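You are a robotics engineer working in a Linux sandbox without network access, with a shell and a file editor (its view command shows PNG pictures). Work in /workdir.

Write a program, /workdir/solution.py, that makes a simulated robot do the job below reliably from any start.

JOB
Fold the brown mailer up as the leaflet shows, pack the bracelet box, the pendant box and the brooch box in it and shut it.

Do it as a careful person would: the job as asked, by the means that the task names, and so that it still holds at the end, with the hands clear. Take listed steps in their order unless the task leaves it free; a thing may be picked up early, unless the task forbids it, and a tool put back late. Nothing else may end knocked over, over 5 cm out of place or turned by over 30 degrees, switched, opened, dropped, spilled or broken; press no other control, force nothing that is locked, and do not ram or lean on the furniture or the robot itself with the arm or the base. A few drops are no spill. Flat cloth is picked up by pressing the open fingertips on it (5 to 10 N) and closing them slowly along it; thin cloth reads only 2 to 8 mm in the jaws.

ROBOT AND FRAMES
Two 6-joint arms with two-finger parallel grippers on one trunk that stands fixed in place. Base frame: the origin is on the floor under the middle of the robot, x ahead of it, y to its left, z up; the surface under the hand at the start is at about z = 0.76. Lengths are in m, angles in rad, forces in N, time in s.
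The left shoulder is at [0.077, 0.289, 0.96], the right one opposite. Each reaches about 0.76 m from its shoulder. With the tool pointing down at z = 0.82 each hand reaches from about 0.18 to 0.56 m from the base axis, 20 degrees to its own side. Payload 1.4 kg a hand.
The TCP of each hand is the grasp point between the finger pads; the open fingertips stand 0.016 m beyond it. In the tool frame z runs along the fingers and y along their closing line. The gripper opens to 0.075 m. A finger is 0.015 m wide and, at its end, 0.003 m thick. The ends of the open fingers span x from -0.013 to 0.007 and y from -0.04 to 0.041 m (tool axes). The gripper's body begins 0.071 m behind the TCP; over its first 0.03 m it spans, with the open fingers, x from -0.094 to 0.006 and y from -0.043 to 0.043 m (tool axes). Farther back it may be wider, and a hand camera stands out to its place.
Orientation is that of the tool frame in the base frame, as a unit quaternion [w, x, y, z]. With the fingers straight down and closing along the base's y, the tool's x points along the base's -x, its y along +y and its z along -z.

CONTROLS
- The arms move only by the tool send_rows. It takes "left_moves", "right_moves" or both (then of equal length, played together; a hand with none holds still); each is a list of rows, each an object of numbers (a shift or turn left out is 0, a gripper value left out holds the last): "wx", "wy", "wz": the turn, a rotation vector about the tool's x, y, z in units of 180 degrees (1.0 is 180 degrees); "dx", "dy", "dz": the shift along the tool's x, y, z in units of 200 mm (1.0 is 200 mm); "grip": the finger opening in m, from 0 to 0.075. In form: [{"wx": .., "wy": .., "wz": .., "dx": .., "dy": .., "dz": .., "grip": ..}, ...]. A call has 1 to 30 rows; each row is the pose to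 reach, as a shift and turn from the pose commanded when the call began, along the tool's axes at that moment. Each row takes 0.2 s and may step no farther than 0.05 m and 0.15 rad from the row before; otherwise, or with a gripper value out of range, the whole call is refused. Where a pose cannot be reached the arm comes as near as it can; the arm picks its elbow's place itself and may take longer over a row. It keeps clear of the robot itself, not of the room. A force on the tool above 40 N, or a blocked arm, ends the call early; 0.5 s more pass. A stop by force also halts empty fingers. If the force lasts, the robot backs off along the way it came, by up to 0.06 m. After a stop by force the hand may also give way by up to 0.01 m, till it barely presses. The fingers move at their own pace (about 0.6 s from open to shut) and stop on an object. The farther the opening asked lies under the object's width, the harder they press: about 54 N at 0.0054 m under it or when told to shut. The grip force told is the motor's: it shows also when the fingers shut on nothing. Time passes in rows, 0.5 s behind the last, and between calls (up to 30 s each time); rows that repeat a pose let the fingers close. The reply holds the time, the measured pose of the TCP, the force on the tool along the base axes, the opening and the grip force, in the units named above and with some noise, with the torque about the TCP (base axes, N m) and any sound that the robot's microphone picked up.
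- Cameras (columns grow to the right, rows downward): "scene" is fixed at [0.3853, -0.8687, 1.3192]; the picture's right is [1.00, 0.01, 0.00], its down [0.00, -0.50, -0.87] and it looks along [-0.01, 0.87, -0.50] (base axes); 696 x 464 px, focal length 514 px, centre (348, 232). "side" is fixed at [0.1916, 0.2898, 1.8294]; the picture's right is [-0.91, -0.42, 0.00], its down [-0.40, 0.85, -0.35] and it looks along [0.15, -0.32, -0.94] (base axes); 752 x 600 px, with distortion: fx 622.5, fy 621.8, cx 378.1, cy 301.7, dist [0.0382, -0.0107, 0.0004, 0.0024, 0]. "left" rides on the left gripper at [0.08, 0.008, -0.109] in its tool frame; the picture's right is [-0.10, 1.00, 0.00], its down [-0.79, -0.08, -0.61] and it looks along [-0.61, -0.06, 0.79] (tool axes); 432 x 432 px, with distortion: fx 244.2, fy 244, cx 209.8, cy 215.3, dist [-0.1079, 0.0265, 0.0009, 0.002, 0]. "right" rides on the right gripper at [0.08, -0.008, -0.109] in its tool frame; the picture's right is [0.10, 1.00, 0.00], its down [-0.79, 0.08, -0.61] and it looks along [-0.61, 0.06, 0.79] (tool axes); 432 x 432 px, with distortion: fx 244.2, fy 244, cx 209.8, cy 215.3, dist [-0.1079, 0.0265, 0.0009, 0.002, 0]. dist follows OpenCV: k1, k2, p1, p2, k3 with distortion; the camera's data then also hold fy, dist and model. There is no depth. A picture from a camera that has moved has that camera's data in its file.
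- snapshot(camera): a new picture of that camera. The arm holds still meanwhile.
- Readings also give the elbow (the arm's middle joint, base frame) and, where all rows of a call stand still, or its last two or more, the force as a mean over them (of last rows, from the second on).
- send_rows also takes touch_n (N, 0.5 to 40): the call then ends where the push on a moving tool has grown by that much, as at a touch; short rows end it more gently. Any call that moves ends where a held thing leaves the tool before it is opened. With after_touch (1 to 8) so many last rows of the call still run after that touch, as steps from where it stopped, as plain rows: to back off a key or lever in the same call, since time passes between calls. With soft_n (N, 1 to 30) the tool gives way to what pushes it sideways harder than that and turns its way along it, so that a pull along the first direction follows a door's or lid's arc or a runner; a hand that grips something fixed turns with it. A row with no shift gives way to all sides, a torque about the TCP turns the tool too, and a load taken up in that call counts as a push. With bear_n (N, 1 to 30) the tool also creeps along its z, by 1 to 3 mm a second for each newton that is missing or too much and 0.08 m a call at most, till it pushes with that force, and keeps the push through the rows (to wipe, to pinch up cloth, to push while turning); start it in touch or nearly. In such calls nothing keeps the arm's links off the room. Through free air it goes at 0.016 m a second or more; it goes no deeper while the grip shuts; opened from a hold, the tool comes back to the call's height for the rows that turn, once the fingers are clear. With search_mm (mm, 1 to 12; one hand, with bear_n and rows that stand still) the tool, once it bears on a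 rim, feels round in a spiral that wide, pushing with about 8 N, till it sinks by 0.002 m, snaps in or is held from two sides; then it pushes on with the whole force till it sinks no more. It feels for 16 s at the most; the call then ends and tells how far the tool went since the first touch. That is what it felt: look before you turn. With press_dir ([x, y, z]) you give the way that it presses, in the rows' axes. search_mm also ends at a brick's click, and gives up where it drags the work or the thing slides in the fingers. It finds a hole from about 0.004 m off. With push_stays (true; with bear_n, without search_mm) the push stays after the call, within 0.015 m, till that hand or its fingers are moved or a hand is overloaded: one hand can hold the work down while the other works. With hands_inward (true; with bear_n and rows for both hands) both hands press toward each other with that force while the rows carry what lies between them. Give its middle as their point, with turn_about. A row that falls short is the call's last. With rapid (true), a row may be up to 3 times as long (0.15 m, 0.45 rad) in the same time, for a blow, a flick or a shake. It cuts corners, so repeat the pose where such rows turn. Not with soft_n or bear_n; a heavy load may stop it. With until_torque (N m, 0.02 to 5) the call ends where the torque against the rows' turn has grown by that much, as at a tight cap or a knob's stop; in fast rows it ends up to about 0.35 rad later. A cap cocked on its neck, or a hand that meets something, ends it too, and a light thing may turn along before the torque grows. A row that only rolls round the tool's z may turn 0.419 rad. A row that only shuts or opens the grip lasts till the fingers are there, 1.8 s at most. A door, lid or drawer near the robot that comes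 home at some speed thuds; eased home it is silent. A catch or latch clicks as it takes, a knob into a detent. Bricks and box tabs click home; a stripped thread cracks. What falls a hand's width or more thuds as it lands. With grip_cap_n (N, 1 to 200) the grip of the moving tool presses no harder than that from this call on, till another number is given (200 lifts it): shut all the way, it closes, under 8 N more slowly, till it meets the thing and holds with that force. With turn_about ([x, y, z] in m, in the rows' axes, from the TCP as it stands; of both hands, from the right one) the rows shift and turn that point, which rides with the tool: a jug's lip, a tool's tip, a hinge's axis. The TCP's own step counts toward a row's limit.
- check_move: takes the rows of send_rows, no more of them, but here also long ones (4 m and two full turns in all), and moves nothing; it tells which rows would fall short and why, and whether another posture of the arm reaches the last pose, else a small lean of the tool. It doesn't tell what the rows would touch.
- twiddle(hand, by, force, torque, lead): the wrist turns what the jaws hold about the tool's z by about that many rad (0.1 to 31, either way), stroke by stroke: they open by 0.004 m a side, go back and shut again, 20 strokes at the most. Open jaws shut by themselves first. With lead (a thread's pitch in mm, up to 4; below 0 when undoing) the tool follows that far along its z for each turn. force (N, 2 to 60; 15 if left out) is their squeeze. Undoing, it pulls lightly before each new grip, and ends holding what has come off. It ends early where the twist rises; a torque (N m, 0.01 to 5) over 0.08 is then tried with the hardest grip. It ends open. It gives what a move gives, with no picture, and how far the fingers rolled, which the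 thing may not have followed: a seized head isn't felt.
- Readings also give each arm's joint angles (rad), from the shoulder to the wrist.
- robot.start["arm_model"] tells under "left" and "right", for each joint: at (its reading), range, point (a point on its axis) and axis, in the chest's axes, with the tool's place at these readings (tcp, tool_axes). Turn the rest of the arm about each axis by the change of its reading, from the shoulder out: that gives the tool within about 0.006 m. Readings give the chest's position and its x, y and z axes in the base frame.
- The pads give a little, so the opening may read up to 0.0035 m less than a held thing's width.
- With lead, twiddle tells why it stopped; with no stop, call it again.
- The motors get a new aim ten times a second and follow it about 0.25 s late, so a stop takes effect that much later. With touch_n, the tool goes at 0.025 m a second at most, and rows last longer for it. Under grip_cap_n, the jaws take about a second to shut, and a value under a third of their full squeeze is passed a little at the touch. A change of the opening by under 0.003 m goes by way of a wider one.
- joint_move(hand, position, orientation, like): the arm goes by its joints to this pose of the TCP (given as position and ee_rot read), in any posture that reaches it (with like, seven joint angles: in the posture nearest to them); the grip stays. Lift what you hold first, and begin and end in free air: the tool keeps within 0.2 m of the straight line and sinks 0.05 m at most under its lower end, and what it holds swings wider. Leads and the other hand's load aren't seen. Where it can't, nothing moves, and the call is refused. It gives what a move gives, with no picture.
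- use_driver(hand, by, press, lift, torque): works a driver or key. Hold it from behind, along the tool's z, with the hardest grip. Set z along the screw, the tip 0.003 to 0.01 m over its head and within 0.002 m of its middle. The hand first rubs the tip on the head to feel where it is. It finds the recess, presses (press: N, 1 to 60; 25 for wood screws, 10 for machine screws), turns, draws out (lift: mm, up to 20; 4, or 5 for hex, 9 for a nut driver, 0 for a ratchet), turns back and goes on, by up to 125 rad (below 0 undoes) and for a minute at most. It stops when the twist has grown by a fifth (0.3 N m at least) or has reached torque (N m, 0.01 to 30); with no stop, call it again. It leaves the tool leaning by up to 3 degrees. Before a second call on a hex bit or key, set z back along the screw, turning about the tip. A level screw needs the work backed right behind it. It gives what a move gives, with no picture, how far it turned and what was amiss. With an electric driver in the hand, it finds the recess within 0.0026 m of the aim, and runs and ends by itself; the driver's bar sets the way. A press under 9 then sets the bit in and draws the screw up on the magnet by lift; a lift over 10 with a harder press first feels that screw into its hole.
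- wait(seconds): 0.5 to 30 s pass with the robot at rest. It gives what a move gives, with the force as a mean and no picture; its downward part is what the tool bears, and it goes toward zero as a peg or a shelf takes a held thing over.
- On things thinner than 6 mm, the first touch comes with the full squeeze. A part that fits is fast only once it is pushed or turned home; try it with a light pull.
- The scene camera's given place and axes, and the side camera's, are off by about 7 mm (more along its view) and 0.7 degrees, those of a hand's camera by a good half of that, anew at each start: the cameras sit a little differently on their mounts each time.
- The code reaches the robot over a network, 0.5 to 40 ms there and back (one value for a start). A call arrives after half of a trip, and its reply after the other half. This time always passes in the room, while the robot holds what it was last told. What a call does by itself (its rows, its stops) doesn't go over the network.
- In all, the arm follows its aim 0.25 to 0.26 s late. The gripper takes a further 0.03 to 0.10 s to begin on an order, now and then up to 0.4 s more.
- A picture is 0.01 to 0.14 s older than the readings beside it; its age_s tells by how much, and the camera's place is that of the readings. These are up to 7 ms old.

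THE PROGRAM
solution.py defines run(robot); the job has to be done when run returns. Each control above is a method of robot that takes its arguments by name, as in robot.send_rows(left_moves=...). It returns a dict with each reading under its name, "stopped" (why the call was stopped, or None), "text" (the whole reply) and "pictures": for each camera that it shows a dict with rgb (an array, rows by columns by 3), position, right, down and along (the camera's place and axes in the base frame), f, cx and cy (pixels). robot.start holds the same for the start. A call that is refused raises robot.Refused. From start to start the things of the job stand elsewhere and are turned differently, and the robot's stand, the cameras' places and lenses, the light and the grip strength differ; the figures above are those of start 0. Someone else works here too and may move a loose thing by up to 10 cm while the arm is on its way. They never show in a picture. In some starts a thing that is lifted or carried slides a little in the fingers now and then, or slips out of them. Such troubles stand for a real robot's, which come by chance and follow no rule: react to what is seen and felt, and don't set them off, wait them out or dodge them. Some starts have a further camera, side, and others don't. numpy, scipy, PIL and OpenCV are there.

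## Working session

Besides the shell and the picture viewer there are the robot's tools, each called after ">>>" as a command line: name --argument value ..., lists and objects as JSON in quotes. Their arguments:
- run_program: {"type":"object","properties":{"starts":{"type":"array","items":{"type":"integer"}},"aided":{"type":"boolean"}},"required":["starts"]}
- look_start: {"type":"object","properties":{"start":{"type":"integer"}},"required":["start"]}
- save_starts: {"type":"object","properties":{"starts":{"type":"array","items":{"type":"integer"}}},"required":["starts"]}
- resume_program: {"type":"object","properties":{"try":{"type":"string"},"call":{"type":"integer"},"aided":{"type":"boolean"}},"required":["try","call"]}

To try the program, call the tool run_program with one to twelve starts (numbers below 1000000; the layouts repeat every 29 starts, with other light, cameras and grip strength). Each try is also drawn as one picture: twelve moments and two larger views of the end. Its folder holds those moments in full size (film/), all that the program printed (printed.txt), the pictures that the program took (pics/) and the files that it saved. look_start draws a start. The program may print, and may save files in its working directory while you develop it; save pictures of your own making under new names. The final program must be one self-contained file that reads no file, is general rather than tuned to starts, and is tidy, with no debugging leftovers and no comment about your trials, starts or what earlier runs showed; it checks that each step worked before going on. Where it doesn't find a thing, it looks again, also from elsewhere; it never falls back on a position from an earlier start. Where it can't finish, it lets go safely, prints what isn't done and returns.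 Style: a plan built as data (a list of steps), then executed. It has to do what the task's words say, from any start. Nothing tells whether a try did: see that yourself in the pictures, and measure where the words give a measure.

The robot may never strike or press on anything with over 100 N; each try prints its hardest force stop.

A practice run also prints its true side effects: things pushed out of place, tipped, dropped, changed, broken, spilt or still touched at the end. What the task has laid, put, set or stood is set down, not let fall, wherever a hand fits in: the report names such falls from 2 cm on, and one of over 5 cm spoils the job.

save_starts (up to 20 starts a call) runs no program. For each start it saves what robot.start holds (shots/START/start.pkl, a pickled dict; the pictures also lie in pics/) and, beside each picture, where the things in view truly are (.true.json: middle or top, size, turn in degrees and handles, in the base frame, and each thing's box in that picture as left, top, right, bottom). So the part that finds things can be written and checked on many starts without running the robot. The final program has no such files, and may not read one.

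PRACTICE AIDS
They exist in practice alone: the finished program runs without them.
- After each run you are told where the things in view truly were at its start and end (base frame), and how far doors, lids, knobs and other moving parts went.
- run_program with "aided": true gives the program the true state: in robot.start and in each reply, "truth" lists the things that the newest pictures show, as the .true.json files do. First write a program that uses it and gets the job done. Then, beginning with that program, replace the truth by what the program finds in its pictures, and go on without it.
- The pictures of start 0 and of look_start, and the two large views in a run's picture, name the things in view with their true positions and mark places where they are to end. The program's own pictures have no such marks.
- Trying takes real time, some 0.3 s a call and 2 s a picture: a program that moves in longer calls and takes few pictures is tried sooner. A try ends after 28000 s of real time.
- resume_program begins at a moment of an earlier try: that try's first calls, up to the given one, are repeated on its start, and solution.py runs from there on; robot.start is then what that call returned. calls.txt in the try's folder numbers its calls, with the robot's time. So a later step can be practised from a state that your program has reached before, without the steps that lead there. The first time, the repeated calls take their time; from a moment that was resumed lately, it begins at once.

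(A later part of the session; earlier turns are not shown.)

```bash
cd /workdir; cat src/d_motion.py
```

```text
# ---------------------------------------------------------------- moving without bumping into things

ROW_TIME = 0.2
NOWHERE = np.array([3000.0, 0, 0])
ROBOT_BODY = [((-150, -470, 800), (165, 470, 858)), ((-40, -40, 850), (40, 40, 1600)),
              ((10, 250, 850), (125, 350, 1000)), ((10, -350, 850), (125, -250, 1000))]


def tight(room, least, plenty):
    """0 where there is plenty of room, 1 where there is just enough, and more below that."""
    return np.maximum((plenty - room) / (plenty - least), 0) ** 2


def pointing(roll, lean, towards):
    """Tool axes: fingers down, rolled, and with the wrist leaning towards that compass direction."""
    return turn(spin(turn(EZ, towards), EY), lean) @ turn(EZ, roll) @ DOWN


def tip_at(R, point, tip=TIP):
    return pose(R, point - spin(R, tip))


@dataclass
class Stroke:
    """The ways in which a hand could make one movement; poses and forces are in the mailer's frame."""
    side: str
    poses: np.ndarray  # ways x moments x 4 x 4
    cost: np.ndarray
    gaps: np.ndarray = 0.0
    forces: np.ndarray = 0.0
    angles: dict = field(default_factory=dict)
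    touches: tuple = ()
    shifts: np.ndarray = field(default_factory=pose)  # where the mailer has got to at each moment
    pins: bool = False  # whether the fingertips need the table under them

    def __post_init__(self):
        moments = self.poses.shape[-3]
        self.shifts = np.broadcast_to(self.shifts, (moments, 4, 4))
        self.gaps = np.broadcast_to(self.gaps, moments).astype(float)
        self.forces = np.broadcast_to(self.forces, (moments, 3)).astype(float)

    def way(self, index):
        return replace(self, poses=self.poses[index], cost=self.cost[index])

    def after(self, moment):
        return Stroke(self.side, self.poses[moment:], self.cost, self.gaps[moment:], self.forces[moment:])


class Rig:
    """The two arms and what is known about the things around them."""

    def __init__(self, robot):
        self.robot = robot
        self.reply = robot.start
        self.arms = {side: Arm(side) for side in SIGN}
        self.random = np.random.default_rng(0)
        self.place = NOWHERE
        self.table_edges = np.array([[1.0, 0, 0]])
        self.angles = {name: 0.0 for name in PANELS if name != "floor"}
        self.boxes = {}
        self.carried = {}
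        self.clicks = 0
        self.whim = 0  # grows with each failure, so that the next try is made in another way
        for side in SIGN:
            self.take_readings_as_aim(side)

    @property
    def frame(self):
        return placed(*self.place)

    def table_room(self, points):
        """How far inside the table's edges these points of the base frame lie."""
        return (points[..., :2] @ self.table_edges[:, :2].T - self.table_edges[:, 2]).min(-1)

    def read_pose(self, side):
        w, x, y, z = self.reply[f"{side}_ee_rot"]
        return pose(Rotation.from_quat([x, y, z, w]).as_matrix(), np.multiply(self.reply[f"{side}_position"], 1000))

    def read_joints(self, side):
        return self.arms[side].ik(self.read_pose(side))

    def read_force(self, side):
        """The push of that hand on its work, in the mailer's axes."""
        return -spin(inv(self.frame), self.reply.get(f"{side}_mean force", self.reply[f"{side}_force"]))

    def read_gap(self, side):
        return self.reply[f"{side}_opening"] * 1000

    def hand(self, side):
        """Where that hand is, in the mailer's frame."""
        return inv(self.frame) @ self.arms[side].true(self.read_joints(side))

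    def take_readings_as_aim(self, side):
        arm = self.arms[side]
        arm.aim, arm.force = self.read_pose(side), np.zeros(3)
        arm.pose = arm.true(self.read_joints(side))

    def wait(self, seconds):
        self.hear(self.robot.wait(seconds=seconds))

    def hear(self, reply):
        self.reply = reply
        self.clicks += str(reply.get("heard")).count("click")

    def play(self, tracks, rest=0, **options):
        """Sends rows of motor angles and finger gaps for one or both arms, splitting rows that are too long."""
        pieces, rows = 1, {}
        for side, (q, gaps) in tracks.items():
            arm = self.arms[side]
            q = np.r_[[arm.ik(arm.aim)], np.clip(q, JOINT_LOW + .004, JOINT_HIGH - .004)]
            steps = inv(arm.fk(q[:-1])) @ arm.fk(q[1:])
            pieces = np.maximum(pieces, np.maximum(norm(steps[:, :3, 3]) / 48, norm(rotvec(steps[:, :3, :3])) / .144))
            rows[side] = np.c_[q, np.r_[arm.gap, gaps]]
        ends = np.r_[0, np.cumsum(np.ceil(pieces))]
        order = np.arange(1, ends[-1] + rest + 1)
        while len(order):
            part, moves = np.array_split(order, -(-len(order) // 30))[0], {}
            for side in tracks:
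                arm = self.arms[side]
                *q, gaps = (np.interp(part, ends, column) for column in rows[side].T)
                aims = arm.fk(np.transpose(q))
                steps = inv(arm.aim) @ aims
                table = np.c_[rotvec(steps[:, :3, :3]) / np.pi, steps[:, :3, 3] / 200, np.clip(gaps / 1000, 0, .075)]
                moves[f"{side}_moves"] = [dict(zip(("wx", "wy", "wz", "dx", "dy", "dz", "grip"), row))
                                          for row in table.tolist()]
                arm.aim, arm.gap = aims[-1], gaps[-1]
            order = order[self.send(list(tracks), len(part), **moves, **options):]

    def send(self, sides, count, **arguments):
        """Gives the number of rows that are done; card that brushes past the fingers is no reason to give up."""
        try:
            self.hear(self.robot.send_rows(**arguments))
            stop, short = self.reply["stopped"], any("out of reach" in key for key in self.reply)
        except self.robot.Refused as refusal:
            stop, short = str(refusal), True
        if short:
            for side in sides:
                self.settle(side)
        if stop: self.note(f"STOP {stop[:70]} {self.reply['left_force']} {self.reply['right_force']}")
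        if stop and "left the tool" in stop and not (short or self.carried):
            pressing = {side: (arm.ik(arm.aim)[None], np.array([arm.gap]))
                        for side, arm in self.arms.items() if side not in sides}
            for side, arm in self.arms.items():
                arm.aim = self.read_pose(side)
            if pressing:
                self.play(pressing)
            return max(int(stop.split()[3]) - 1, 0)
        if stop or short:
            for side in SIGN:
                self.take_readings_as_aim(side)
            raise Failed(f"an arm was stopped: {stop or 'out of reach'}")
        return count

    def settle(self, side):
        """Makes the arm's aim the place where it is, after a move was cut short."""
        try:
            self.reply = self.robot.joint_move(hand=side, position=list(self.reply[f"{side}_position"]),
                                               orientation=list(self.reply[f"{side}_ee_rot"]))
        except self.robot.Refused:
            pass
        self.take_readings_as_aim(side)

    def glide(self, goals, speed=60, rest=0, **options):
        """Moves hands in step through (poses, gaps, forces) given in the mailer's frame."""
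        keys, spans = {}, 1e-3
        for side, (poses, gaps, forces) in goals.items():
            arm = self.arms[side]
            poses = np.concatenate([[arm.pose], self.frame @ np.reshape(poses, (-1, 4, 4))])
            gaps = np.r_[arm.gap, np.broadcast_to(arm.gap if gaps is None else gaps, len(poses) - 1)]
            forces = np.r_[[arm.force], np.broadcast_to(spin(self.frame, forces), (len(poses) - 1, 3))]
            aims = arm.fk(arm.motor(poses, forces))
            steps = inv(aims[:-1]) @ aims[1:]
            spans = np.maximum(spans, np.max([norm(steps[:, :3, 3]) / speed, norm(rotvec(steps[:, :3, :3])) / .55,
                                              np.abs(np.diff(gaps)) / 60], 0))
            keys[side] = poses, gaps, forces
        times = np.r_[0, np.cumsum(spans)]
        at = np.interp(np.linspace(0, times[-1], int(times[-1] / ROW_TIME) + 2)[1:], times, np.arange(len(times)))
        i = np.minimum(at.astype(int), len(spans) - 1)
        share = (at - i)[:, None]
        tracks = {}
        for side, (poses, gaps, forces) in keys.items():
            arm = self.arms[side]
            steps = inv(poses[i]) @ poses[i + 1]
            dense = poses[i] @ pose(rot(rotvec(steps[:, :3, :3]) * share), steps[:, :3, 3] * share)
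            tracks[side] = (arm.motor(dense, forces[i] + (forces[i + 1] - forces[i]) * share),
                            np.interp(at, np.arange(len(gaps)), gaps))
            arm.pose, arm.force = poses[-1], forces[-1]
        self.play(tracks, rest, **options)

    def move(self, side, poses, gaps=None, forces=(0, 0, 0), **options):
        self.glide({side: (poses, gaps, forces)}, **options)

    def follow(self, stroke, part, **options):
        self.move(stroke.side, stroke.poses[part], stroke.gaps[part], stroke.forces[part], **options)

    def grip(self, side, gap, squeeze=200):
        arm = self.arms[side]
        self.play({side: (arm.ik(arm.aim)[None], np.array([gap], float))}, rest=3, grip_cap_n=squeeze)

    def crowding(self, side, poses, gaps, angles=None, touches=(), shifts=np.eye(4), spare=0):
        """How cramped a hand is at each of its poses (base frame), and the balls that cover its arm there."""
        balls = self.arms[side].balls(poses, gaps)
        local = put(inv(self.frame @ shifts)[..., None, :, :], balls)
        angles = {**self.angles, **(angles or {})}
        loose = np.concatenate([card_distance(local[..., :FINGERS, :], angles, touches),
                                card_distance(local[..., FINGERS:, :], angles)], -1)
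        for name, where in self.boxes.items():
            if name not in touches:
                loose = np.minimum(loose, distance_to_box(balls, name, where))
        low = local[..., 2] - BALL_RADII
        if "table" in touches:
            low = low[..., FINGER_ENDS:]
        return (self.near_body(balls) + tight(low.min(-1), 3, 8 + spare)
                + tight((loose - BALL_RADII).min(-1), 2, 8 + spare)), balls

    @staticmethod
    def near_body(balls):
        return tight((np.min([box_distance(balls, *box) for box in ROBOT_BODY], 0) - BALL_RADII).min(-1), 14, 26)

    @staticmethod
    def elbowing(balls, others):
        balls, others = np.float32(balls - (400, 0, TABLE)), np.float32(others - (400, 0, TABLE))
        square = ((balls ** 2).sum(-1)[..., :, None] + (others ** 2).sum(-1)[..., None, :]
                  - 2 * balls @ np.swapaxes(others, -1, -2))
        apart = np.sqrt(np.maximum(square, 0)) - np.float32(BALL_RADII[:, None] + BALL_RADII)
        return tight(apart.min((-1, -2)), 18, 35)

    def rate(self, stroke, keep=60):
        """The best ways of a stroke: their numbers, how cramped they are and the balls that they sweep."""
        moments = stroke.poses.shape[1]
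        some = np.unique(np.linspace(0, moments - 1, min(moments, 14)).round().astype(int))
        poses = self.frame @ stroke.poses[:, some]
        arm = self.arms[stroke.side]
        q = arm.motor(poses, spin(self.frame, stroke.forces[some]))
        strain = tight(joint_room(q).min(1), .02, .14)
        if stroke.pins:
            strain += tight(self.table_room(put(poses, TIP)).min(1), 16, 26)
        ways = np.argsort(stroke.cost + strain)[:8 * keep]
        angles = {name: a[some] if np.size(a) == moments > 1 else a for name, a in stroke.angles.items()}
        crowding, balls = self.crowding(stroke.side, poses[ways], stroke.gaps[some], angles, stroke.touches, stroke.shifts[some])
        aimed = arm.balls(arm.fk(q[ways, ::2]), stroke.gaps[some][::2])
        cramp = strain[ways] + crowding.max(1) + self.near_body(aimed).max(1)
        balls = np.concatenate([balls, aimed], 1)
        best = np.argsort(stroke.cost[ways] + cramp)[:keep]
        return ways[best], cramp[best], balls[best]

    def choose(self, first, *others, limit=4.0):
        """Picks a way for a stroke of one hand and for the strokes that the other hand makes meanwhile."""
        first, *others = (replace(stroke, cost=stroke.cost + self.whim * self.random.random(len(stroke.cost)))
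                          for stroke in (first, *others))
        ways, cramp, balls = self.rate(first)
        total, picks = first.cost[ways] + cramp, []
        for stroke in others:
            its_ways, its_cramp, its_balls = self.rate(stroke, 30)
            pair = its_cramp + np.array([self.elbowing(its_balls[:, :, None], b).max((1, 2)) for b in balls])
            best = (pair + stroke.cost[its_ways]).argmin(1)
            pair = pair[np.arange(len(ways)), best]
            total, cramp = total + pair + stroke.cost[its_ways[best]], np.maximum(cramp, pair)
            picks.append(its_ways[best])
        best = total.argmin()
        self.cramp = cramp[best], total[best]
        if cramp[best] > limit:
            raise Failed("there is no room for the hands")
        return [first.way(ways[best])] + [stroke.way(pick[best]) for stroke, pick in zip(others, picks)]

    def travel(self, side, goal, gap, rest=0):
        """Takes a hand through free air to a pose in the mailer's frame, round whatever is in the way."""
        arm, other = self.arms[side], self.arms[OTHER[side]]
        goal = self.frame @ goal
        low, high = JOINT_LOW + .01, JOINT_HIGH - .01
        start, end = arm.ik(arm.aim), np.clip(arm.motor(goal), low, high)
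        others = other.balls(other.pose, other.gap)

        def route(bows, share):
            waves = np.sin(np.pi * share[:, None] * np.arange(1, 5))
            return np.clip(start + (end - start) * share[:, None] + waves @ bows, low, high)

        def opening(share):
            return np.interp(share, (.25, .75), (arm.gap, gap))

        def strides(poses):
            corners = put(poses[..., None, :, :], [(0, 0, 20), (86, 0, -120), (-90, 0, -80)])
            return norm(np.diff(corners, axis=-3, prepend=corners[..., :1, :, :])).max(-1)

        bows, spread = np.zeros((4, 6)), np.array([.2, .2, .2, .3, .3, .2]) / np.arange(1, 5)[:, None]
        share = np.linspace(0, 1, 12 + int(strides(arm.fk(route(bows, np.linspace(0, 1, 9)))).sum() / 24))
        sizes, free = np.linspace(0, 1, 20)[:, None, None], 0
        for attempt in range(24):
            tries = np.r_[bows + self.random.normal(size=(20, 4, 6)) * spread * sizes ** 2, bows * sizes[4:-1:3]]
            q = route(tries if attempt else tries[:1], share)
            poses = arm.true(q)
            cramp, balls = self.crowding(side, poses, opening(share), spare=16)
            cramp += self.elbowing(balls, others) + self.load_crowding(side, poses) + tight(joint_room(q), 0, .05)
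            cramp, stride = np.sqrt(cramp), strides(poses)
            gone = np.cumsum(stride, 1)
            excused = np.maximum(cramp[:, :1] - gone / 80, cramp[:, -1:] - (gone[:, -1:] - gone) / 80)
            worst = np.maximum(cramp - np.maximum(excused, 0), 0) + np.maximum(stride / 45 - 1, 0)
            best = (worst.max(1) + worst.mean(1) + gone[:, -1] / 1000 + .1 * norm(np.diff(q, axis=1)).sum(1)).argmin()
            bows = tries[best]
            free += worst[best].max() < .15 + .02 * attempt
            if free > min(attempt, 2):
                break
        if attempt > 8: self.note(f"TRAVEL {side} att {attempt} worst {worst[best].max():.2f} len {gone[best, -1]:.0f} n {len(share)}")
        if worst[best].max() > .9:
            raise Failed(f"there is no free way for the {side} hand")
        share = np.linspace(0, 1, 200)
        q = route(bows, share)
        steps = inv(arm.fk(q[:-1])) @ arm.fk(q[1:])
        spans = np.max([norm(steps[:, :3, 3]) / 220, norm(rotvec(steps[:, :3, :3])) / .68,
                        np.abs(np.diff(q, axis=0)).max(1) / .9], 0)
        times = np.r_[0, np.cumsum(spans + 1e-3)]
        share = np.interp(np.linspace(0, times[-1], int(times[-1] / ROW_TIME) + 2)[1:], times, share)
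        arm.pose, arm.force = goal, np.zeros(3)
        self.play({side: (route(bows, share), opening(share))}, rest)

    def load_crowding(self, side, poses):
        """How near a carried box comes to the card, the table and the robot."""
        if side not in self.carried:
            return 0
        name, held = self.carried[side]
        points = put((poses @ held)[..., None, :, :], box_points(name))
        room = np.min([card_distance(put(inv(self.frame), points), self.angles), points[..., 2] - TABLE - 20,
                       box_distance(points, *ROBOT_BODY[0])], 0)
        return tight(room.min(-1), 8, 30)

    def begin(self, stroke):
        self.travel(stroke.side, stroke.poses[0], stroke.gaps[0])

    def feel_down(self, side, target, depth=7):
        """Lowers the fingertips until they bear on something; gives how far above the target that was."""
        self.move(side, pose(p=6 * EZ) @ target, rest=2)
        idle = np.clip(self.read_force(side)[2], -1, 1)
        for height in np.arange(0, -depth, -1.5):
            self.move(side, pose(p=height * EZ) @ target, rest=2)
            if idle - self.read_force(side)[2] > 2.2:
                return self.hand(side)[2, 3] - target[2, 3]
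        raise Failed(f"the {side} hand feels nothing under it")

    def press(self, hold, force, sideways=0):
        """Sets the fingertips on the card and presses it to the table."""
        side, target = hold.side, hold.poses[0]
        self.travel(side, target @ pose(p=-35 * EZ), hold.gaps[0])
        height = self.feel_down(side, target, 14)
        hold.poses = pose(p=height * EZ) @ hold.poses
        hold.forces[0] = -.6 * force * EZ
        self.bear(hold, 0, -force * EZ + sideways)

    def bear(self, stroke, moment, force):
        """Corrects a stroke's push at one moment until the arm feels that force."""
        for _ in range(5):
            self.follow(stroke, moment, speed=40, rest=2)
            missing = force - self.read_force(stroke.side)
            if abs(missing[2]) < 2 and norm(missing[:2]) < 1.5:
                break
            stroke.forces[moment] += np.clip(.8 * missing, -6, 6)

    def let_go(self, *holds):
        self.glide({hold.side: (hold.poses[-1], None, (0, 0, 0)) for hold in holds}, rest=1)
        self.glide({hold.side: ([pose(p=6 * EZ) @ hold.poses[-1], hold.poses[-1] @ pose(p=-35 * EZ)], None, (0, 0, 0))
                    for hold in holds})
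```

```bash
cd /workdir; cat src/f_look.py; for f in build.sh mk.sh s.sh f.sh o.sh dryall.sh flow.py harness.py ed.py; do echo "--- $f"; cat dev/$f; done
```

```text
# ---------------------------------------------------------------- looking at the work

TABLE_GRID = choices(range(180, 760, 5), range(-440, 100, 5), [TABLE]).T
OVERVIEWS = [("right", 300, -230), ("right", 440, -220), ("right", 580, -170),
             ("right", 450, 20), ("left", 340, 350), ("left", 560, 350)]


class Watcher(Rig):
    """Keeps track of the mailer and the boxes with the scene camera and the two hand cameras."""

    def __init__(self, robot):
        super().__init__(robot)
        pictures = robot.start["pictures"]
        self.scene_pose = stated_pose(pictures["scene"])
        for side, arm in self.arms.items():
            arm.camera = inv(self.read_pose(side)) @ stated_pose(pictures[side])
        self.seen_angles = dict(self.angles)
        self.packed = {}
        self.bare = np.zeros(len(TABLE_GRID), bool)
        self.casts = dict.fromkeys(("scene", *SIGN), np.ones(3))
        self.casts = {camera: self.view_of(camera, pictures[camera]).table_cast() for camera in self.casts}

    def view_of(self, camera, picture):
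        balls = []
        for side, arm in self.arms.items():
            q = self.read_joints(side)
            upper_arm = put(arm.links(q)[1], choices((20,), (0,), range(-80, 250, 40)).T)
            balls += [np.c_[arm.balls(arm.true(q), self.read_gap(side)), BALL_RADII * 1.1 + 4],
                      np.c_[upper_arm, np.full(len(upper_arm), 45)]]
        if camera == "scene":
            return View(camera, picture, self.scene_pose, np.concatenate(balls), self.casts[camera])
        arm = self.arms[camera]
        joints = arm.ik(stated_pose(picture) @ inv(arm.camera))
        view = View(camera, picture, arm.eye(joints), np.concatenate(balls), self.casts[camera])
        view.joints = joints
        return view

    def view(self, camera):
        return self.view_of(camera, self.robot.snapshot(camera=camera)["pictures"][camera])

    def park(self, side):
        s = SIGN[side]
        self.travel(side, inv(self.frame) @ pose(turn(EZ, 45 * s) @ DOWN, (235, 480 * s, 1010)), WIDE)

    def aim_camera(self, side, target, bearing, lean, distance):
        stroke, = self.choose(viewing(side, self.arms[side].camera, target, bearing, lean, distance))
        self.travel(side, stroke.poses[0], WIDE, rest=2)

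    def stand_by(self, side, aside=0):
        """Takes a hand to where it is out of the way and its camera sees the mailer."""
        self.aim_camera(side, (25, 20 * SIGN[side], 60), (105 + aside) * SIGN[side], 38, 380)

    def survey_poses(self, side, count):
        """Widely differing poses, in a short order, from which that hand's camera sees much of the flat blank."""
        arm, other = self.arms[side], self.arms[OTHER[side]]
        roll, lean, towards, x, y, distance = self.random.uniform((-180, 0, -180, -30, -90, 210), (180, 65, 180, 150, 90, 330), (1500, 6)).T
        R = pointing(roll, lean, towards)
        poses = self.frame @ tip_at(R, np.c_[x, y, 0 * x], put(arm.camera, np.outer(distance, (0, -.3, .95))))
        q = arm.motor(poses)
        cramp, balls = self.crowding(side, poses[:, None], WIDE)
        good = ((joint_room(q) > .12) & (cramp[:, 0] == 0) & ((balls[:, 0, :, 2] - BALL_RADII).min(-1) > TABLE + 80)
                & (self.elbowing(balls[:, 0], other.balls(other.pose, other.gap)) == 0))
        poses, q = poses[good], q[good]
        if len(q) < count:
            raise Failed(f"the {side} camera cannot be brought over the blank")
        picked = [0]
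        while len(picked) < count:
            picked.append(norm(q[:, None] - q[picked]).min(1).argmax())
        here = arm.ik(arm.aim)
        while picked:
            nearest = picked.pop(np.abs(q[picked] - here).max(1).argmin())
            here = q[nearest]
            yield inv(self.frame) @ poses[nearest]

    def find_blank(self):
        for side in SIGN:
            self.park(side)
        scene = self.view("scene")
        rough = search_place([scene], np.array([400, 100, 0.0]), self.angles, 360, 180)
        self.place = fit_card([scene], rough, self.angles, {}, (20, 20, 5), (.005, 4), (12, 9, 5, 3)).place

    def survey(self):
        """Calibrates both arms and all three cameras on the flat blank."""
        views = []
        for side in SIGN:
            for goal in self.survey_poses(side, 15):
                self.travel(side, goal, WIDE, rest=2)
                views.append(self.view(side))
            self.park(side)
        for reaches in ((30, 24, 18, 12, 9, 5, 3), (9, 5, 3)):
            self.place, misses = calibrate(self.arms.values(), views, self.place, reaches)
        scene = self.view("scene")
        fit = fit_card([scene], self.place, self.angles, {}, [1e-3] * 3, (.02, 15), (14, 9, 5, 3, 3))
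        self.note(f"misses {np.sort(misses).round(1)} scene {fit.agreement:.2f}")
        if np.percentile(misses, 80) > 2.5 or fit.agreement < .5:
            raise Failed("the pictures of the blank disagree")
        self.scene_pose = scene.pose
        self.table_edges = find_table_edges([scene, *views], self.place)

    def look(self, creases=()):
        """Measures the mailer and what lies in it; the creases named are searched over their whole range."""
        for aside in (0, 35, -25):
            for side in SIGN:
                with suppress(Failed):
                    self.stand_by(side, aside)
            views = [self.view(camera) for camera in (*SIGN, "scene")]
            fit = read_mailer(views, self.place, (self.angles, self.seen_angles), creases, self.settled())
            if fit.agreement > .72 and fit.support > 150:
                break
        else:
            raise Failed("the mailer cannot be made out in the pictures")
        self.fit = fit
        self.place, self.angles = fit.place, fit.angles
        for side in self.standing_sides():
            self.angles.update({**side_swings(side, 90, 180), f"{side} front ear": 90, f"{side} back ear": 90})
        if self.angles["back wall"] + self.angles["lid"] > 160:
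            self.angles.update({"left lid wing": 96, "right lid wing": 96})
        self.seen_angles = dict(self.angles)
        self.boxes.update({name: self.frame @ where for name, where in self.packed.items()})
        if self.erected() and self.angles["tuck flap"] < 30:
            self.look_into_tray(views[:2])

    def look_into_tray(self, views):
        for name in BOX_SIZES:
            if name not in self.boxes or self.at_tray(name):
                where, score = find_box_at_tray(views, name, self.place, self.angles, self.random)
                self.note(f"tray {name} {score:.2f}")
                if score > .4:
                    self.boxes[name] = where
        inside = {name: inv(self.frame) @ where for name, where in self.boxes.items()}
        self.packed = {name: where for name, where in inside.items() if (np.abs(box_corners(name, where)) < (76, 108, 67)).all()}

    def lid_is_down(self):
        return self.angles["back wall"] + self.angles["lid"] > 125

    def settled(self):
        """The creases of the tray, once work on the lid has begun and may hide them."""
        return set(self.angles) - family("lid") - {"back wall", "front wall"} if self.seen_angles["tuck flap"] > 30 else set()

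    def at_tray(self, name):
        """Whether a box is in the tray or leans on it."""
        x, y, z = (inv(self.frame) @ self.boxes[name])[:3, 3]
        return abs(x) < 70 and abs(y) < 110 or z > 18

    def standing_sides(self):
        """Only a side that is rolled in stays upright."""
        return [side for side in SIGN if self.angles[f"{side} outer wall"] > 82]

    def erected(self):
        return len(self.standing_sides()) == 2

    def overviews(self):
        """Pictures of the table from above, one part after another, as long as more are asked for."""
        for side, x, y in OVERVIEWS:
            try:
                self.aim_camera(side, put(inv(self.frame), (x, y, TABLE)), 180 - self.place[2], 10, 360)
            except Failed:
                continue
            yield self.view(side)

    def spot(self, name, views, reach=None):
        """Updates a box's pose from the picture that shows it best; tells whether one does."""
        spots = choices(range(170, 820, 8), range(-480, 620, 8)).T
        if reach and name in self.boxes:
            spots = spots[norm(spots - self.boxes[name][:2, 3]) < reach]
        found = [(*find_box(view, name, spots), view.camera) for view in views]
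        where, score, _ = max(found, key=lambda each: each[1] - .25 * (each[2] == "scene"))
        if score > .45:
            alike = where @ symmetries(name)
            self.boxes[name] = alike[(alike[:, :3, 0] @ self.boxes.get(name, where)[:3, 0]).argmax()]
        return score > .45

    def scan_table(self):
        """Finds the three boxes, and the parts of the table on which a box could be put aside."""
        views = [self.view("scene"), *islice(self.overviews(), 3)]
        for name in BOX_SIZES:
            self.spot(name, views)
        seen, cluttered = False, False
        for view in views[1:] or views:
            pixels, inside = view.project(TABLE_GRID)
            inside &= sample(view.open, pixels) > 0
            red, yellow, light = sample(np.dstack(view.hues(1.5)), pixels).T
            grey = inside & (np.hypot(red, yellow) < .12)
            grey &= light > np.median(np.r_[light[grey], 0]) - .6
            seen, cluttered = seen | inside, cluttered | inside & ~grey
        covered = card_distance(put(inv(self.frame), TABLE_GRID), self.angles) < 12
        for name, where in self.boxes.items():
            covered |= distance_to_box(TABLE_GRID, name, where) < 25
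        self.bare = (seen & ~cluttered | covered) & (self.table_room(TABLE_GRID) > 5)

    def search_box(self, name):
        """Looks for a box all over the table."""
        if not any(self.spot(name, [view]) for view in chain([self.view("scene")], self.overviews())):
            self.boxes.pop(name, None)
            raise Failed(f"the {name} is nowhere to be seen")


--- build.sh
cat /workdir/src/[a-z]_*.py > /workdir/dev/sol.py
--- mk.sh
# usage: mk.sh rundir state <<body
{ echo "import sys; sys.path.insert(0,'/workdir/dev')
from harness import *
def run(robot):
    j=Dev(robot,('$1',$2))
    def f():"; sed 's/^/        /'; echo "    j.do(f)"; } > /workdir/solution.py; sh /workdir/dev/build.sh
--- s.sh
# s.sh run : one line per start with steps and resulting angles
for d in /workdir/runs/$1_*; do echo "[$(basename $d)] $(grep -E '^==|##|Trouble|FAIL|Error|STOP|SEEN|TRAVEL|leant|thud|^end' $d/out.txt | sed -E 's/^== ([0-9]+) t[0-9]+ \[[^]]*\]/@\1/; s/^[0-9]+ ## /|/; s/ the / /g; s/Trouble while trying to [^:]*:/!!/; s/ +TEXT//' | cut -c1-70 | tr '\n' ' ' | tr -s ' ')"; done
--- f.sh
# f.sh dir from to
grep -v -E 'look$|@\[ ?-[0-9]+ +-?1[456][0-9] +2[34][0-9]\]' /workdir/runs/$1/out.txt | sed -n "/$2/,\$p" | sed -E 's/ [lr](fe|be|ow)=(89|90)[.0-9]*//g' | head -${3:-30} | cut -c1-${4:-150}
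--- o.sh
sh /workdir/dev/outs.sh "${1:-.}" 400 | grep -v 'look$' | grep -v '  plan 0.[0-4]' | sed -E 's/ [lr](fe|be|ow)=(89|90)[.0-9]*//g' | cut -c1-${2:-170}
--- dryall.sh
cd /workdir; echo ${1:-$(seq 0 28)} | tr ' ' '\n' | xargs -P2 -I{} sh -c 'python3 dev/try.py {} > /tmp/dry{}.txt 2>&1'
for n in ${1:-$(seq 0 28)}; do echo "$n: clear$(grep -c '## move' /tmp/dry$n.txt) pack$(grep -c '## pack' /tmp/dry$n.txt) max$(grep plan /tmp/dry$n.txt | awk '{print $2}' | sort -n | tail -1) $(grep -E 'Trouble|FAILED|Error' /tmp/dry$n.txt | sed 's/Trouble while trying to//' | uniq -c | cut -c5-110 | tr '\n' ';') $(tail -1 /tmp/dry$n.txt)"; done
--- flow.py
import sys; sys.path.insert(0,'/workdir/dev')
from harness import *
def run(robot):
    j=Dev(robot)
    def f():
        j.ready();j.save();j.execute(build_plan())
    j.do(f)
--- harness.py
import os
os.environ['OMP_NUM_THREADS']=os.environ['OPENBLAS_NUM_THREADS']='1'
import sys,pickle,time,traceback,copy
import sol
from sol import *
np.set_printoptions(precision=1,suppress=True,linewidth=200)
CEN={'floor':(0,0),'front wall':(-101.8,0),'back wall':(102.2,0),'lid':(202.2,0)}
for sd,s in SIGN.items():
    for k,v in {'front ear':(-100.8,135),'back ear':(100.8,135),'outer wall':(0,144),'wall top':(0,182.9),'inner wall':(0,221.2),'lid wing':(203.6,123.8)}.items(): CEN[f'{sd} {k}']=(v[0],v[1]*s)
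def pr(*a): print(' '.join(' '.join(map(str,a)).replace('[ ','[').split()).replace('. ',' ').replace('.]',']').replace(' ]',']').replace('-0 ','0 ').replace('-0]','0]'))
def short(k): return ''.join(w[0] for w in k.split())
def describe(T):
    z=T[:3,2];lean=np.degrees(np.arccos(np.clip(-z[2],-1,1)));tw=compass(-z);R=turn(spin(turn(EZ,tw),EY),-lean)@T[:3,:3]
    return f"r{compass(-R[:,0]):.0f} l{lean:.0f} t{tw:.0f} @{put(T,TIP).round().astype(int)}"
def tdict(r): return {(t['name'].replace('brown mailer ','') if t['name']!='brown mailer' else 'floor'):t for t in r.get('truth') or []}
def tplace(T,ang,guess):
    K=[k for k in T if k in CEN]
    if not K: return np.array(guess,float),0
    Q=np.array([T[k]['centre'] for k in K])*1000;free=[k for k in PANELS if k!='floor' and k not in T and family(k)&set(K)]
    def f(x):
        F=panel_frames({**ang,**dict(zip(free,x[3:]))});return np.r_[(put(placed(*x[:3]),np.array([put(F[k],np.r_[CEN[k],1.4]) for k in K]))-Q).ravel(),(x[2:]-x0[2:])*.01]
    x0=np.r_[guess,[ang.get(k,0) for k in free]];r=least_squares(f,x0,loss='soft_l1',max_nfev=30);ang.update({k:round(v,1) for k,v in zip(free,r.x[3:])});return r.x[:3],np.abs(r.fun).max()
class Spy:
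    gauge=np.eye(4)
    def __init__(s,robot,n=0):
        s.r=robot;s.start=robot.start;s.Refused=robot.Refused;s.n=n;s.ang={};s.T={};s.take(robot.start)
    def take(s,r):
        if r.get('truth'): s.T={k:{**t,'centre':put(s.gauge,np.array(t['centre'])*1000)/1000,'yaw':t.get('yaw',0)+compass(s.gauge[:,0])} for k,t in tdict(r).items() if 'centre' in t};s.ang.update({k:t['now'] for k,t in s.T.items() if 'now' in t})
        for l in r.get('text','').split('\n'):
            if l and not l.startswith(('left','right','chest','clock','stopped in','truth','hardest','stops so')) and not r.get('pictures'): print('   TEXT',s.n,l[:100])
    def __getattr__(s,name):
        def f(**k):
            r=getattr(s.r,name)(**k);s.n+=1;s.take(r);return r
        return f
class Dev(Job):
    def __init__(s,robot,resume=None):
        sys.stdout=open('out.txt','w',buffering=1);s.log=[];s.t0=time.time();s.shown={}
        (Rig if resume else Job).__init__(s,Spy(robot))
        if resume:
            d,n=resume;st=pickle.load(open(f'/workdir/runs/{d}/state{n}.pkl','rb'));s.robot.n=n;s.robot.ang={**st.pop('ang'),**s.robot.ang};s.__dict__.update({'whim':0,'packed':{},'set_aside':set(),'seen_angles':st['angles'],**st});s.angles={k:v for k,v in s.angles.items() if k in PANELS};s.robot.gauge=s.gauge;s.robot.take(robot.start)
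            if abs(s.reply['clock']-robot.start['clock'])>1 and robot.start['clock']>0:
                a,_=min(pickle.load(open(f'/workdir/runs/{d}/trace.pkl','rb')),key=lambda e:abs(e[1]['clock']-robot.start['clock']));s.reply=robot.start
                for h,arm in s.arms.items(): arm.aim=a[h];arm.pose=arm.true(arm.ik(a[h]));arm.gap=s.read_gap(h)
    def ready(s):
        """calibrates, or takes the calibration that an earlier run made on this start"""
        st=s.robot.start;s.key='%.4f_%.4f'%tuple(st['pictures']['scene']['position'][:2]);path=f'/workdir/dev/cal/{s.key}.pkl'
        s.number=int(os.getcwd().split('start')[-1])
        if os.path.exists(path):
            c=pickle.load(open(path,'rb'));s.place=c['place'];s.scene_pose=c['scene'];s.gauge=c['gauge'];s.table_edges=c['edges']
            for h in SIGN: s.arms[h].trim=c[h];s.take_readings_as_aim(h)
        else:
            s.find_blank();pr('found',s.place);s.survey()
            true=np.load('/workdir/dev/poses.npy')[s.number%29]*[1000,1000,57.296]+[0,0,.11];s.gauge=placed(*s.place)@inv(placed(*true));pr('place',s.place,'error',s.place-true)
            for h in SIGN: pr(h,(s.arms[h].trim-TRIM_MEAN)/(TRIM_SPREAD+1e-9))
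            pickle.dump(dict(edges=s.table_edges,place=s.place,scene=s.scene_pose,gauge=s.gauge,number=s.number,**{h:s.arms[h].trim for h in SIGN}),open(path,'wb'))
        s.robot.gauge=s.gauge;import common;np.set_printoptions(precision=1,suppress=True,linewidth=200)
        s.robot.take({'truth':list(common.load(s.number%29)[1].values())});s.scan_table()
    def view(s,cam):
        v=Job.view(s,cam);s.log.append(dict(cam=cam,tag='view',n=s.robot.n,view=copy.copy(v),truth=s.robot.T,ang=dict(s.robot.ang),place=s.place,angles=dict(s.angles)));return v
    def save(s,tag=''):
        st={k:v for k,v in s.__dict__.items() if k not in('robot','log','t0','shown')};st['ang']=s.robot.ang
        pickle.dump(st,open(f'state{s.robot.n}.pkl','wb'));pr(f'== {s.robot.n} t{s.reply["clock"]:.0f}',s.place.round(),' '.join(f'{short(k)}={v:.0f}' for k,v in s.angles.items() if abs(v-s.told.get(k,0))>3.5));s.told={k:v if abs(v-s.told.get(k,0))>3.5 else s.told.get(k,0) for k,v in s.angles.items()}
    def snap(s,cam,tag=''):
        if cam=='side':
            if 'side' in s.robot.start['pictures']: s.robot.snapshot(camera=cam)
        else: s.view(cam)
    def trueboxes(s,T):
        for k in BOX_SIZES:
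            if k in T: s.boxes[k]=pose(turn(EZ,T[k]['yaw']+(90 if T[k]['size'][1]>T[k]['size'][0]+.005 else 0)),np.array(T[k]['centre'])*1000)
    def peek(s,cam): s.snap(cam,'peek')
    def truelook(s,cams=('side','scene')):
        for c in cams: s.snap(c,'look')
        if os.getcwd().startswith('/tmp'): return
        s.trueboxes(s.robot.T);tplace(s.robot.T,s.robot.ang,s.place);s.angles.update(s.robot.ang);s.place,e=tplace(s.robot.T,s.robot.ang,s.place);s.note('look')
    def look(s,creases=()):
        if os.getcwd().startswith('/tmp'):
            for h in SIGN: s.stand_by(h)
            s.packed={k:inv(s.frame)@w for k,w in s.boxes.items() if s.erected() and s.at_tray(k)};return s.save()
        try: Job.look(s,creases)
        finally: s.log[-1]['creases']=creases
        T={k:v for e in s.log[-3:] for k,v in e['truth'].items()};A={**s.angles,**{k:t['now'] for k,t in T.items() if 'now' in t and k in PANELS}};p,_=tplace(T,dict(A),s.place)
        bad=[f'{short(k)} {s.angles[k]:.0f}/{v:.0f}' for k,v in A.items() if abs(v-s.angles[k])>(9 if 'ear' in k else 12 if 'top' in k or 'inner' in k else 5)]
        bad+=[f"{k[:4]} {(s.boxes[k][:3,3]-T[k]['centre']*1000).round()}" for k in s.boxes if k in T and s.at_tray(k) and norm(s.boxes[k][:3,3]-T[k]['centre']*1000)>7]
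        if bad or np.abs((p-s.place)*(1,1,3)).max()>4 or s.fit.agreement<.84 or s.fit.amiss: pr('  SEEN',(s.place-p).round(),'%.2f'%s.fit.agreement,*bad,*['?'+short(k) for k in s.fit.amiss])
        s.save()
    def spot(s,name,*a):
        r=Job.spot(s,name,*a);B=dict(s.boxes);s.trueboxes(s.robot.T);m=90 if 'broo' in name else 180
        if name in B and name in s.robot.T: e=inv(s.boxes[name])@B[name];pr('  spot',name[:4],r,e[:2,3].round(),round((compass(e[:,0])+m/2)%m-m/2))
        else: pr('  spot',name[:4],r)
        s.boxes=B;return r
    def note(s,tag,side=None,want=None):
        R=s.robot;p,e=tplace(R.T,R.ang,s.place);d=inv(s.frame)@placed(*p);o=f'{R.n} {tag}'
        if side:
            tip=put(s.hand(side),TIP);o+=f' {side[0]} tip{tip.round()} F{s.read_force(side).round()}'+(f' gap {s.read_gap(side):.1f}' if abs(s.read_gap(side)-s.arms[side].gap)>1.5 or tag.startswith('grip') else '')
            if want is not None: o+=f' lag{tip-put(want,TIP)}'
        ch={short(k):v for k,v in R.ang.items() if abs(v-s.shown.get(k,0))>.7};s.shown.update({k:v for k,v in R.ang.items() if short(k) in ch})
        pr(o,' '.join(f'{k}={v}' for k,v in ch.items()),(f'off{np.r_[d[:2,3],p[2]-s.place[2]]}' if np.abs(np.r_[d[:2,3],2*(p[2]-s.place[2])]).max()>1 else '')+(f' e{e:.0f}' if e>2 else '')+(f' TILT {R.T["floor"]["tilt"]}' if R.T.get('floor',{}).get('tilt') else ''))
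    def choose(s,*a,**k):
        o=Job.choose(s,*a,**k)
        if sys._getframe(1).f_code.co_name!='stand_by': print('  plan %.2f %.2f'%s.cramp,' | '.join(x.side[0]+' '+describe(x.poses[min(1,len(x.poses)-1)]) for x in o))
        return o
    def play(s,*a,**k):
        try: Job.play(s,*a,**k)
        finally: s.trace.append(({h:s.arms[h].aim for h in SIGN},{k:v for k,v in s.reply.items() if k not in('pictures','truth','text')}))
    trace=[];told={}
    def do(s,f):
        try: f()
        except Failed as e: print('FAILED',s.robot.n,str(e)[:110],[f.name for f in traceback.extract_tb(e.__traceback__)][2:5])
        except Exception: traceback.print_exc(file=sys.stdout,limit=-3)
        print(f'end clock {s.reply["clock"]:.0f} real {time.time()-s.t0:.0f} cpu {time.process_time():.0f}')
        pickle.dump(s.log,open('log.pkl','wb'));pickle.dump(s.trace,open('trace.pkl','wb'))
    def show(s): pr(s.place,' '.join(f'{short(k)}={v:.0f}' for k,v in s.angles.items() if abs(v)>2))
    def need(s,*c):
        for k,lo,hi in c:
            if not lo<=s.angles[k]<=hi and not os.getcwd().startswith('/tmp'): raise Failed(f'{k} is {s.angles[k]}')
def full(j):
    R=j.robot;K=[k for k in R.T if k in CEN];Q=put(inv(j.frame),np.array([R.T[k]['centre'] for k in K])*1000);F=panel_frames({**j.angles,**R.ang});P=np.array([put(F[k],np.r_[CEN[k],1.4]) for k in K])
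    x=least_squares(lambda x:(put(nudge(x),P)-Q).ravel(),np.zeros(6));g=inv(nudge(x.x)@F['tuck flap'])@j.hand('right')
    pr('     rot',np.degrees(x.x[:3]),'pos',x.x[3:],'res %.1f'%np.abs(x.fun).max(),'pad in flap',put(g,PAD)-(267,0,1.4),'z',10*g[:3,2],'y',10*g[:3,1],'tip',put(F['tuck flap'],(331,0,1.4)),'tuck flap' in K)
--- ed.py
def ed(name,*pairs):
    import glob
    p=glob.glob(f'/workdir/src/{name}_*.py')[0] if len(name)==1 else name;s=open(p).read()
    for a,b in zip(pairs[::2],pairs[1::2]):
        if '…' in a:
            h,t=a.split('…');assert s.count(h)==1,(s.count(h),h);i=s.index(h);k=s.index(t,i+len(h)) if t else len(s);s=s[:i]+b+s[k:]
        else: assert s.count(a)==1,(s.count(a),a);s=s.replace(a,b)
    open(p,'w').write(s)
```

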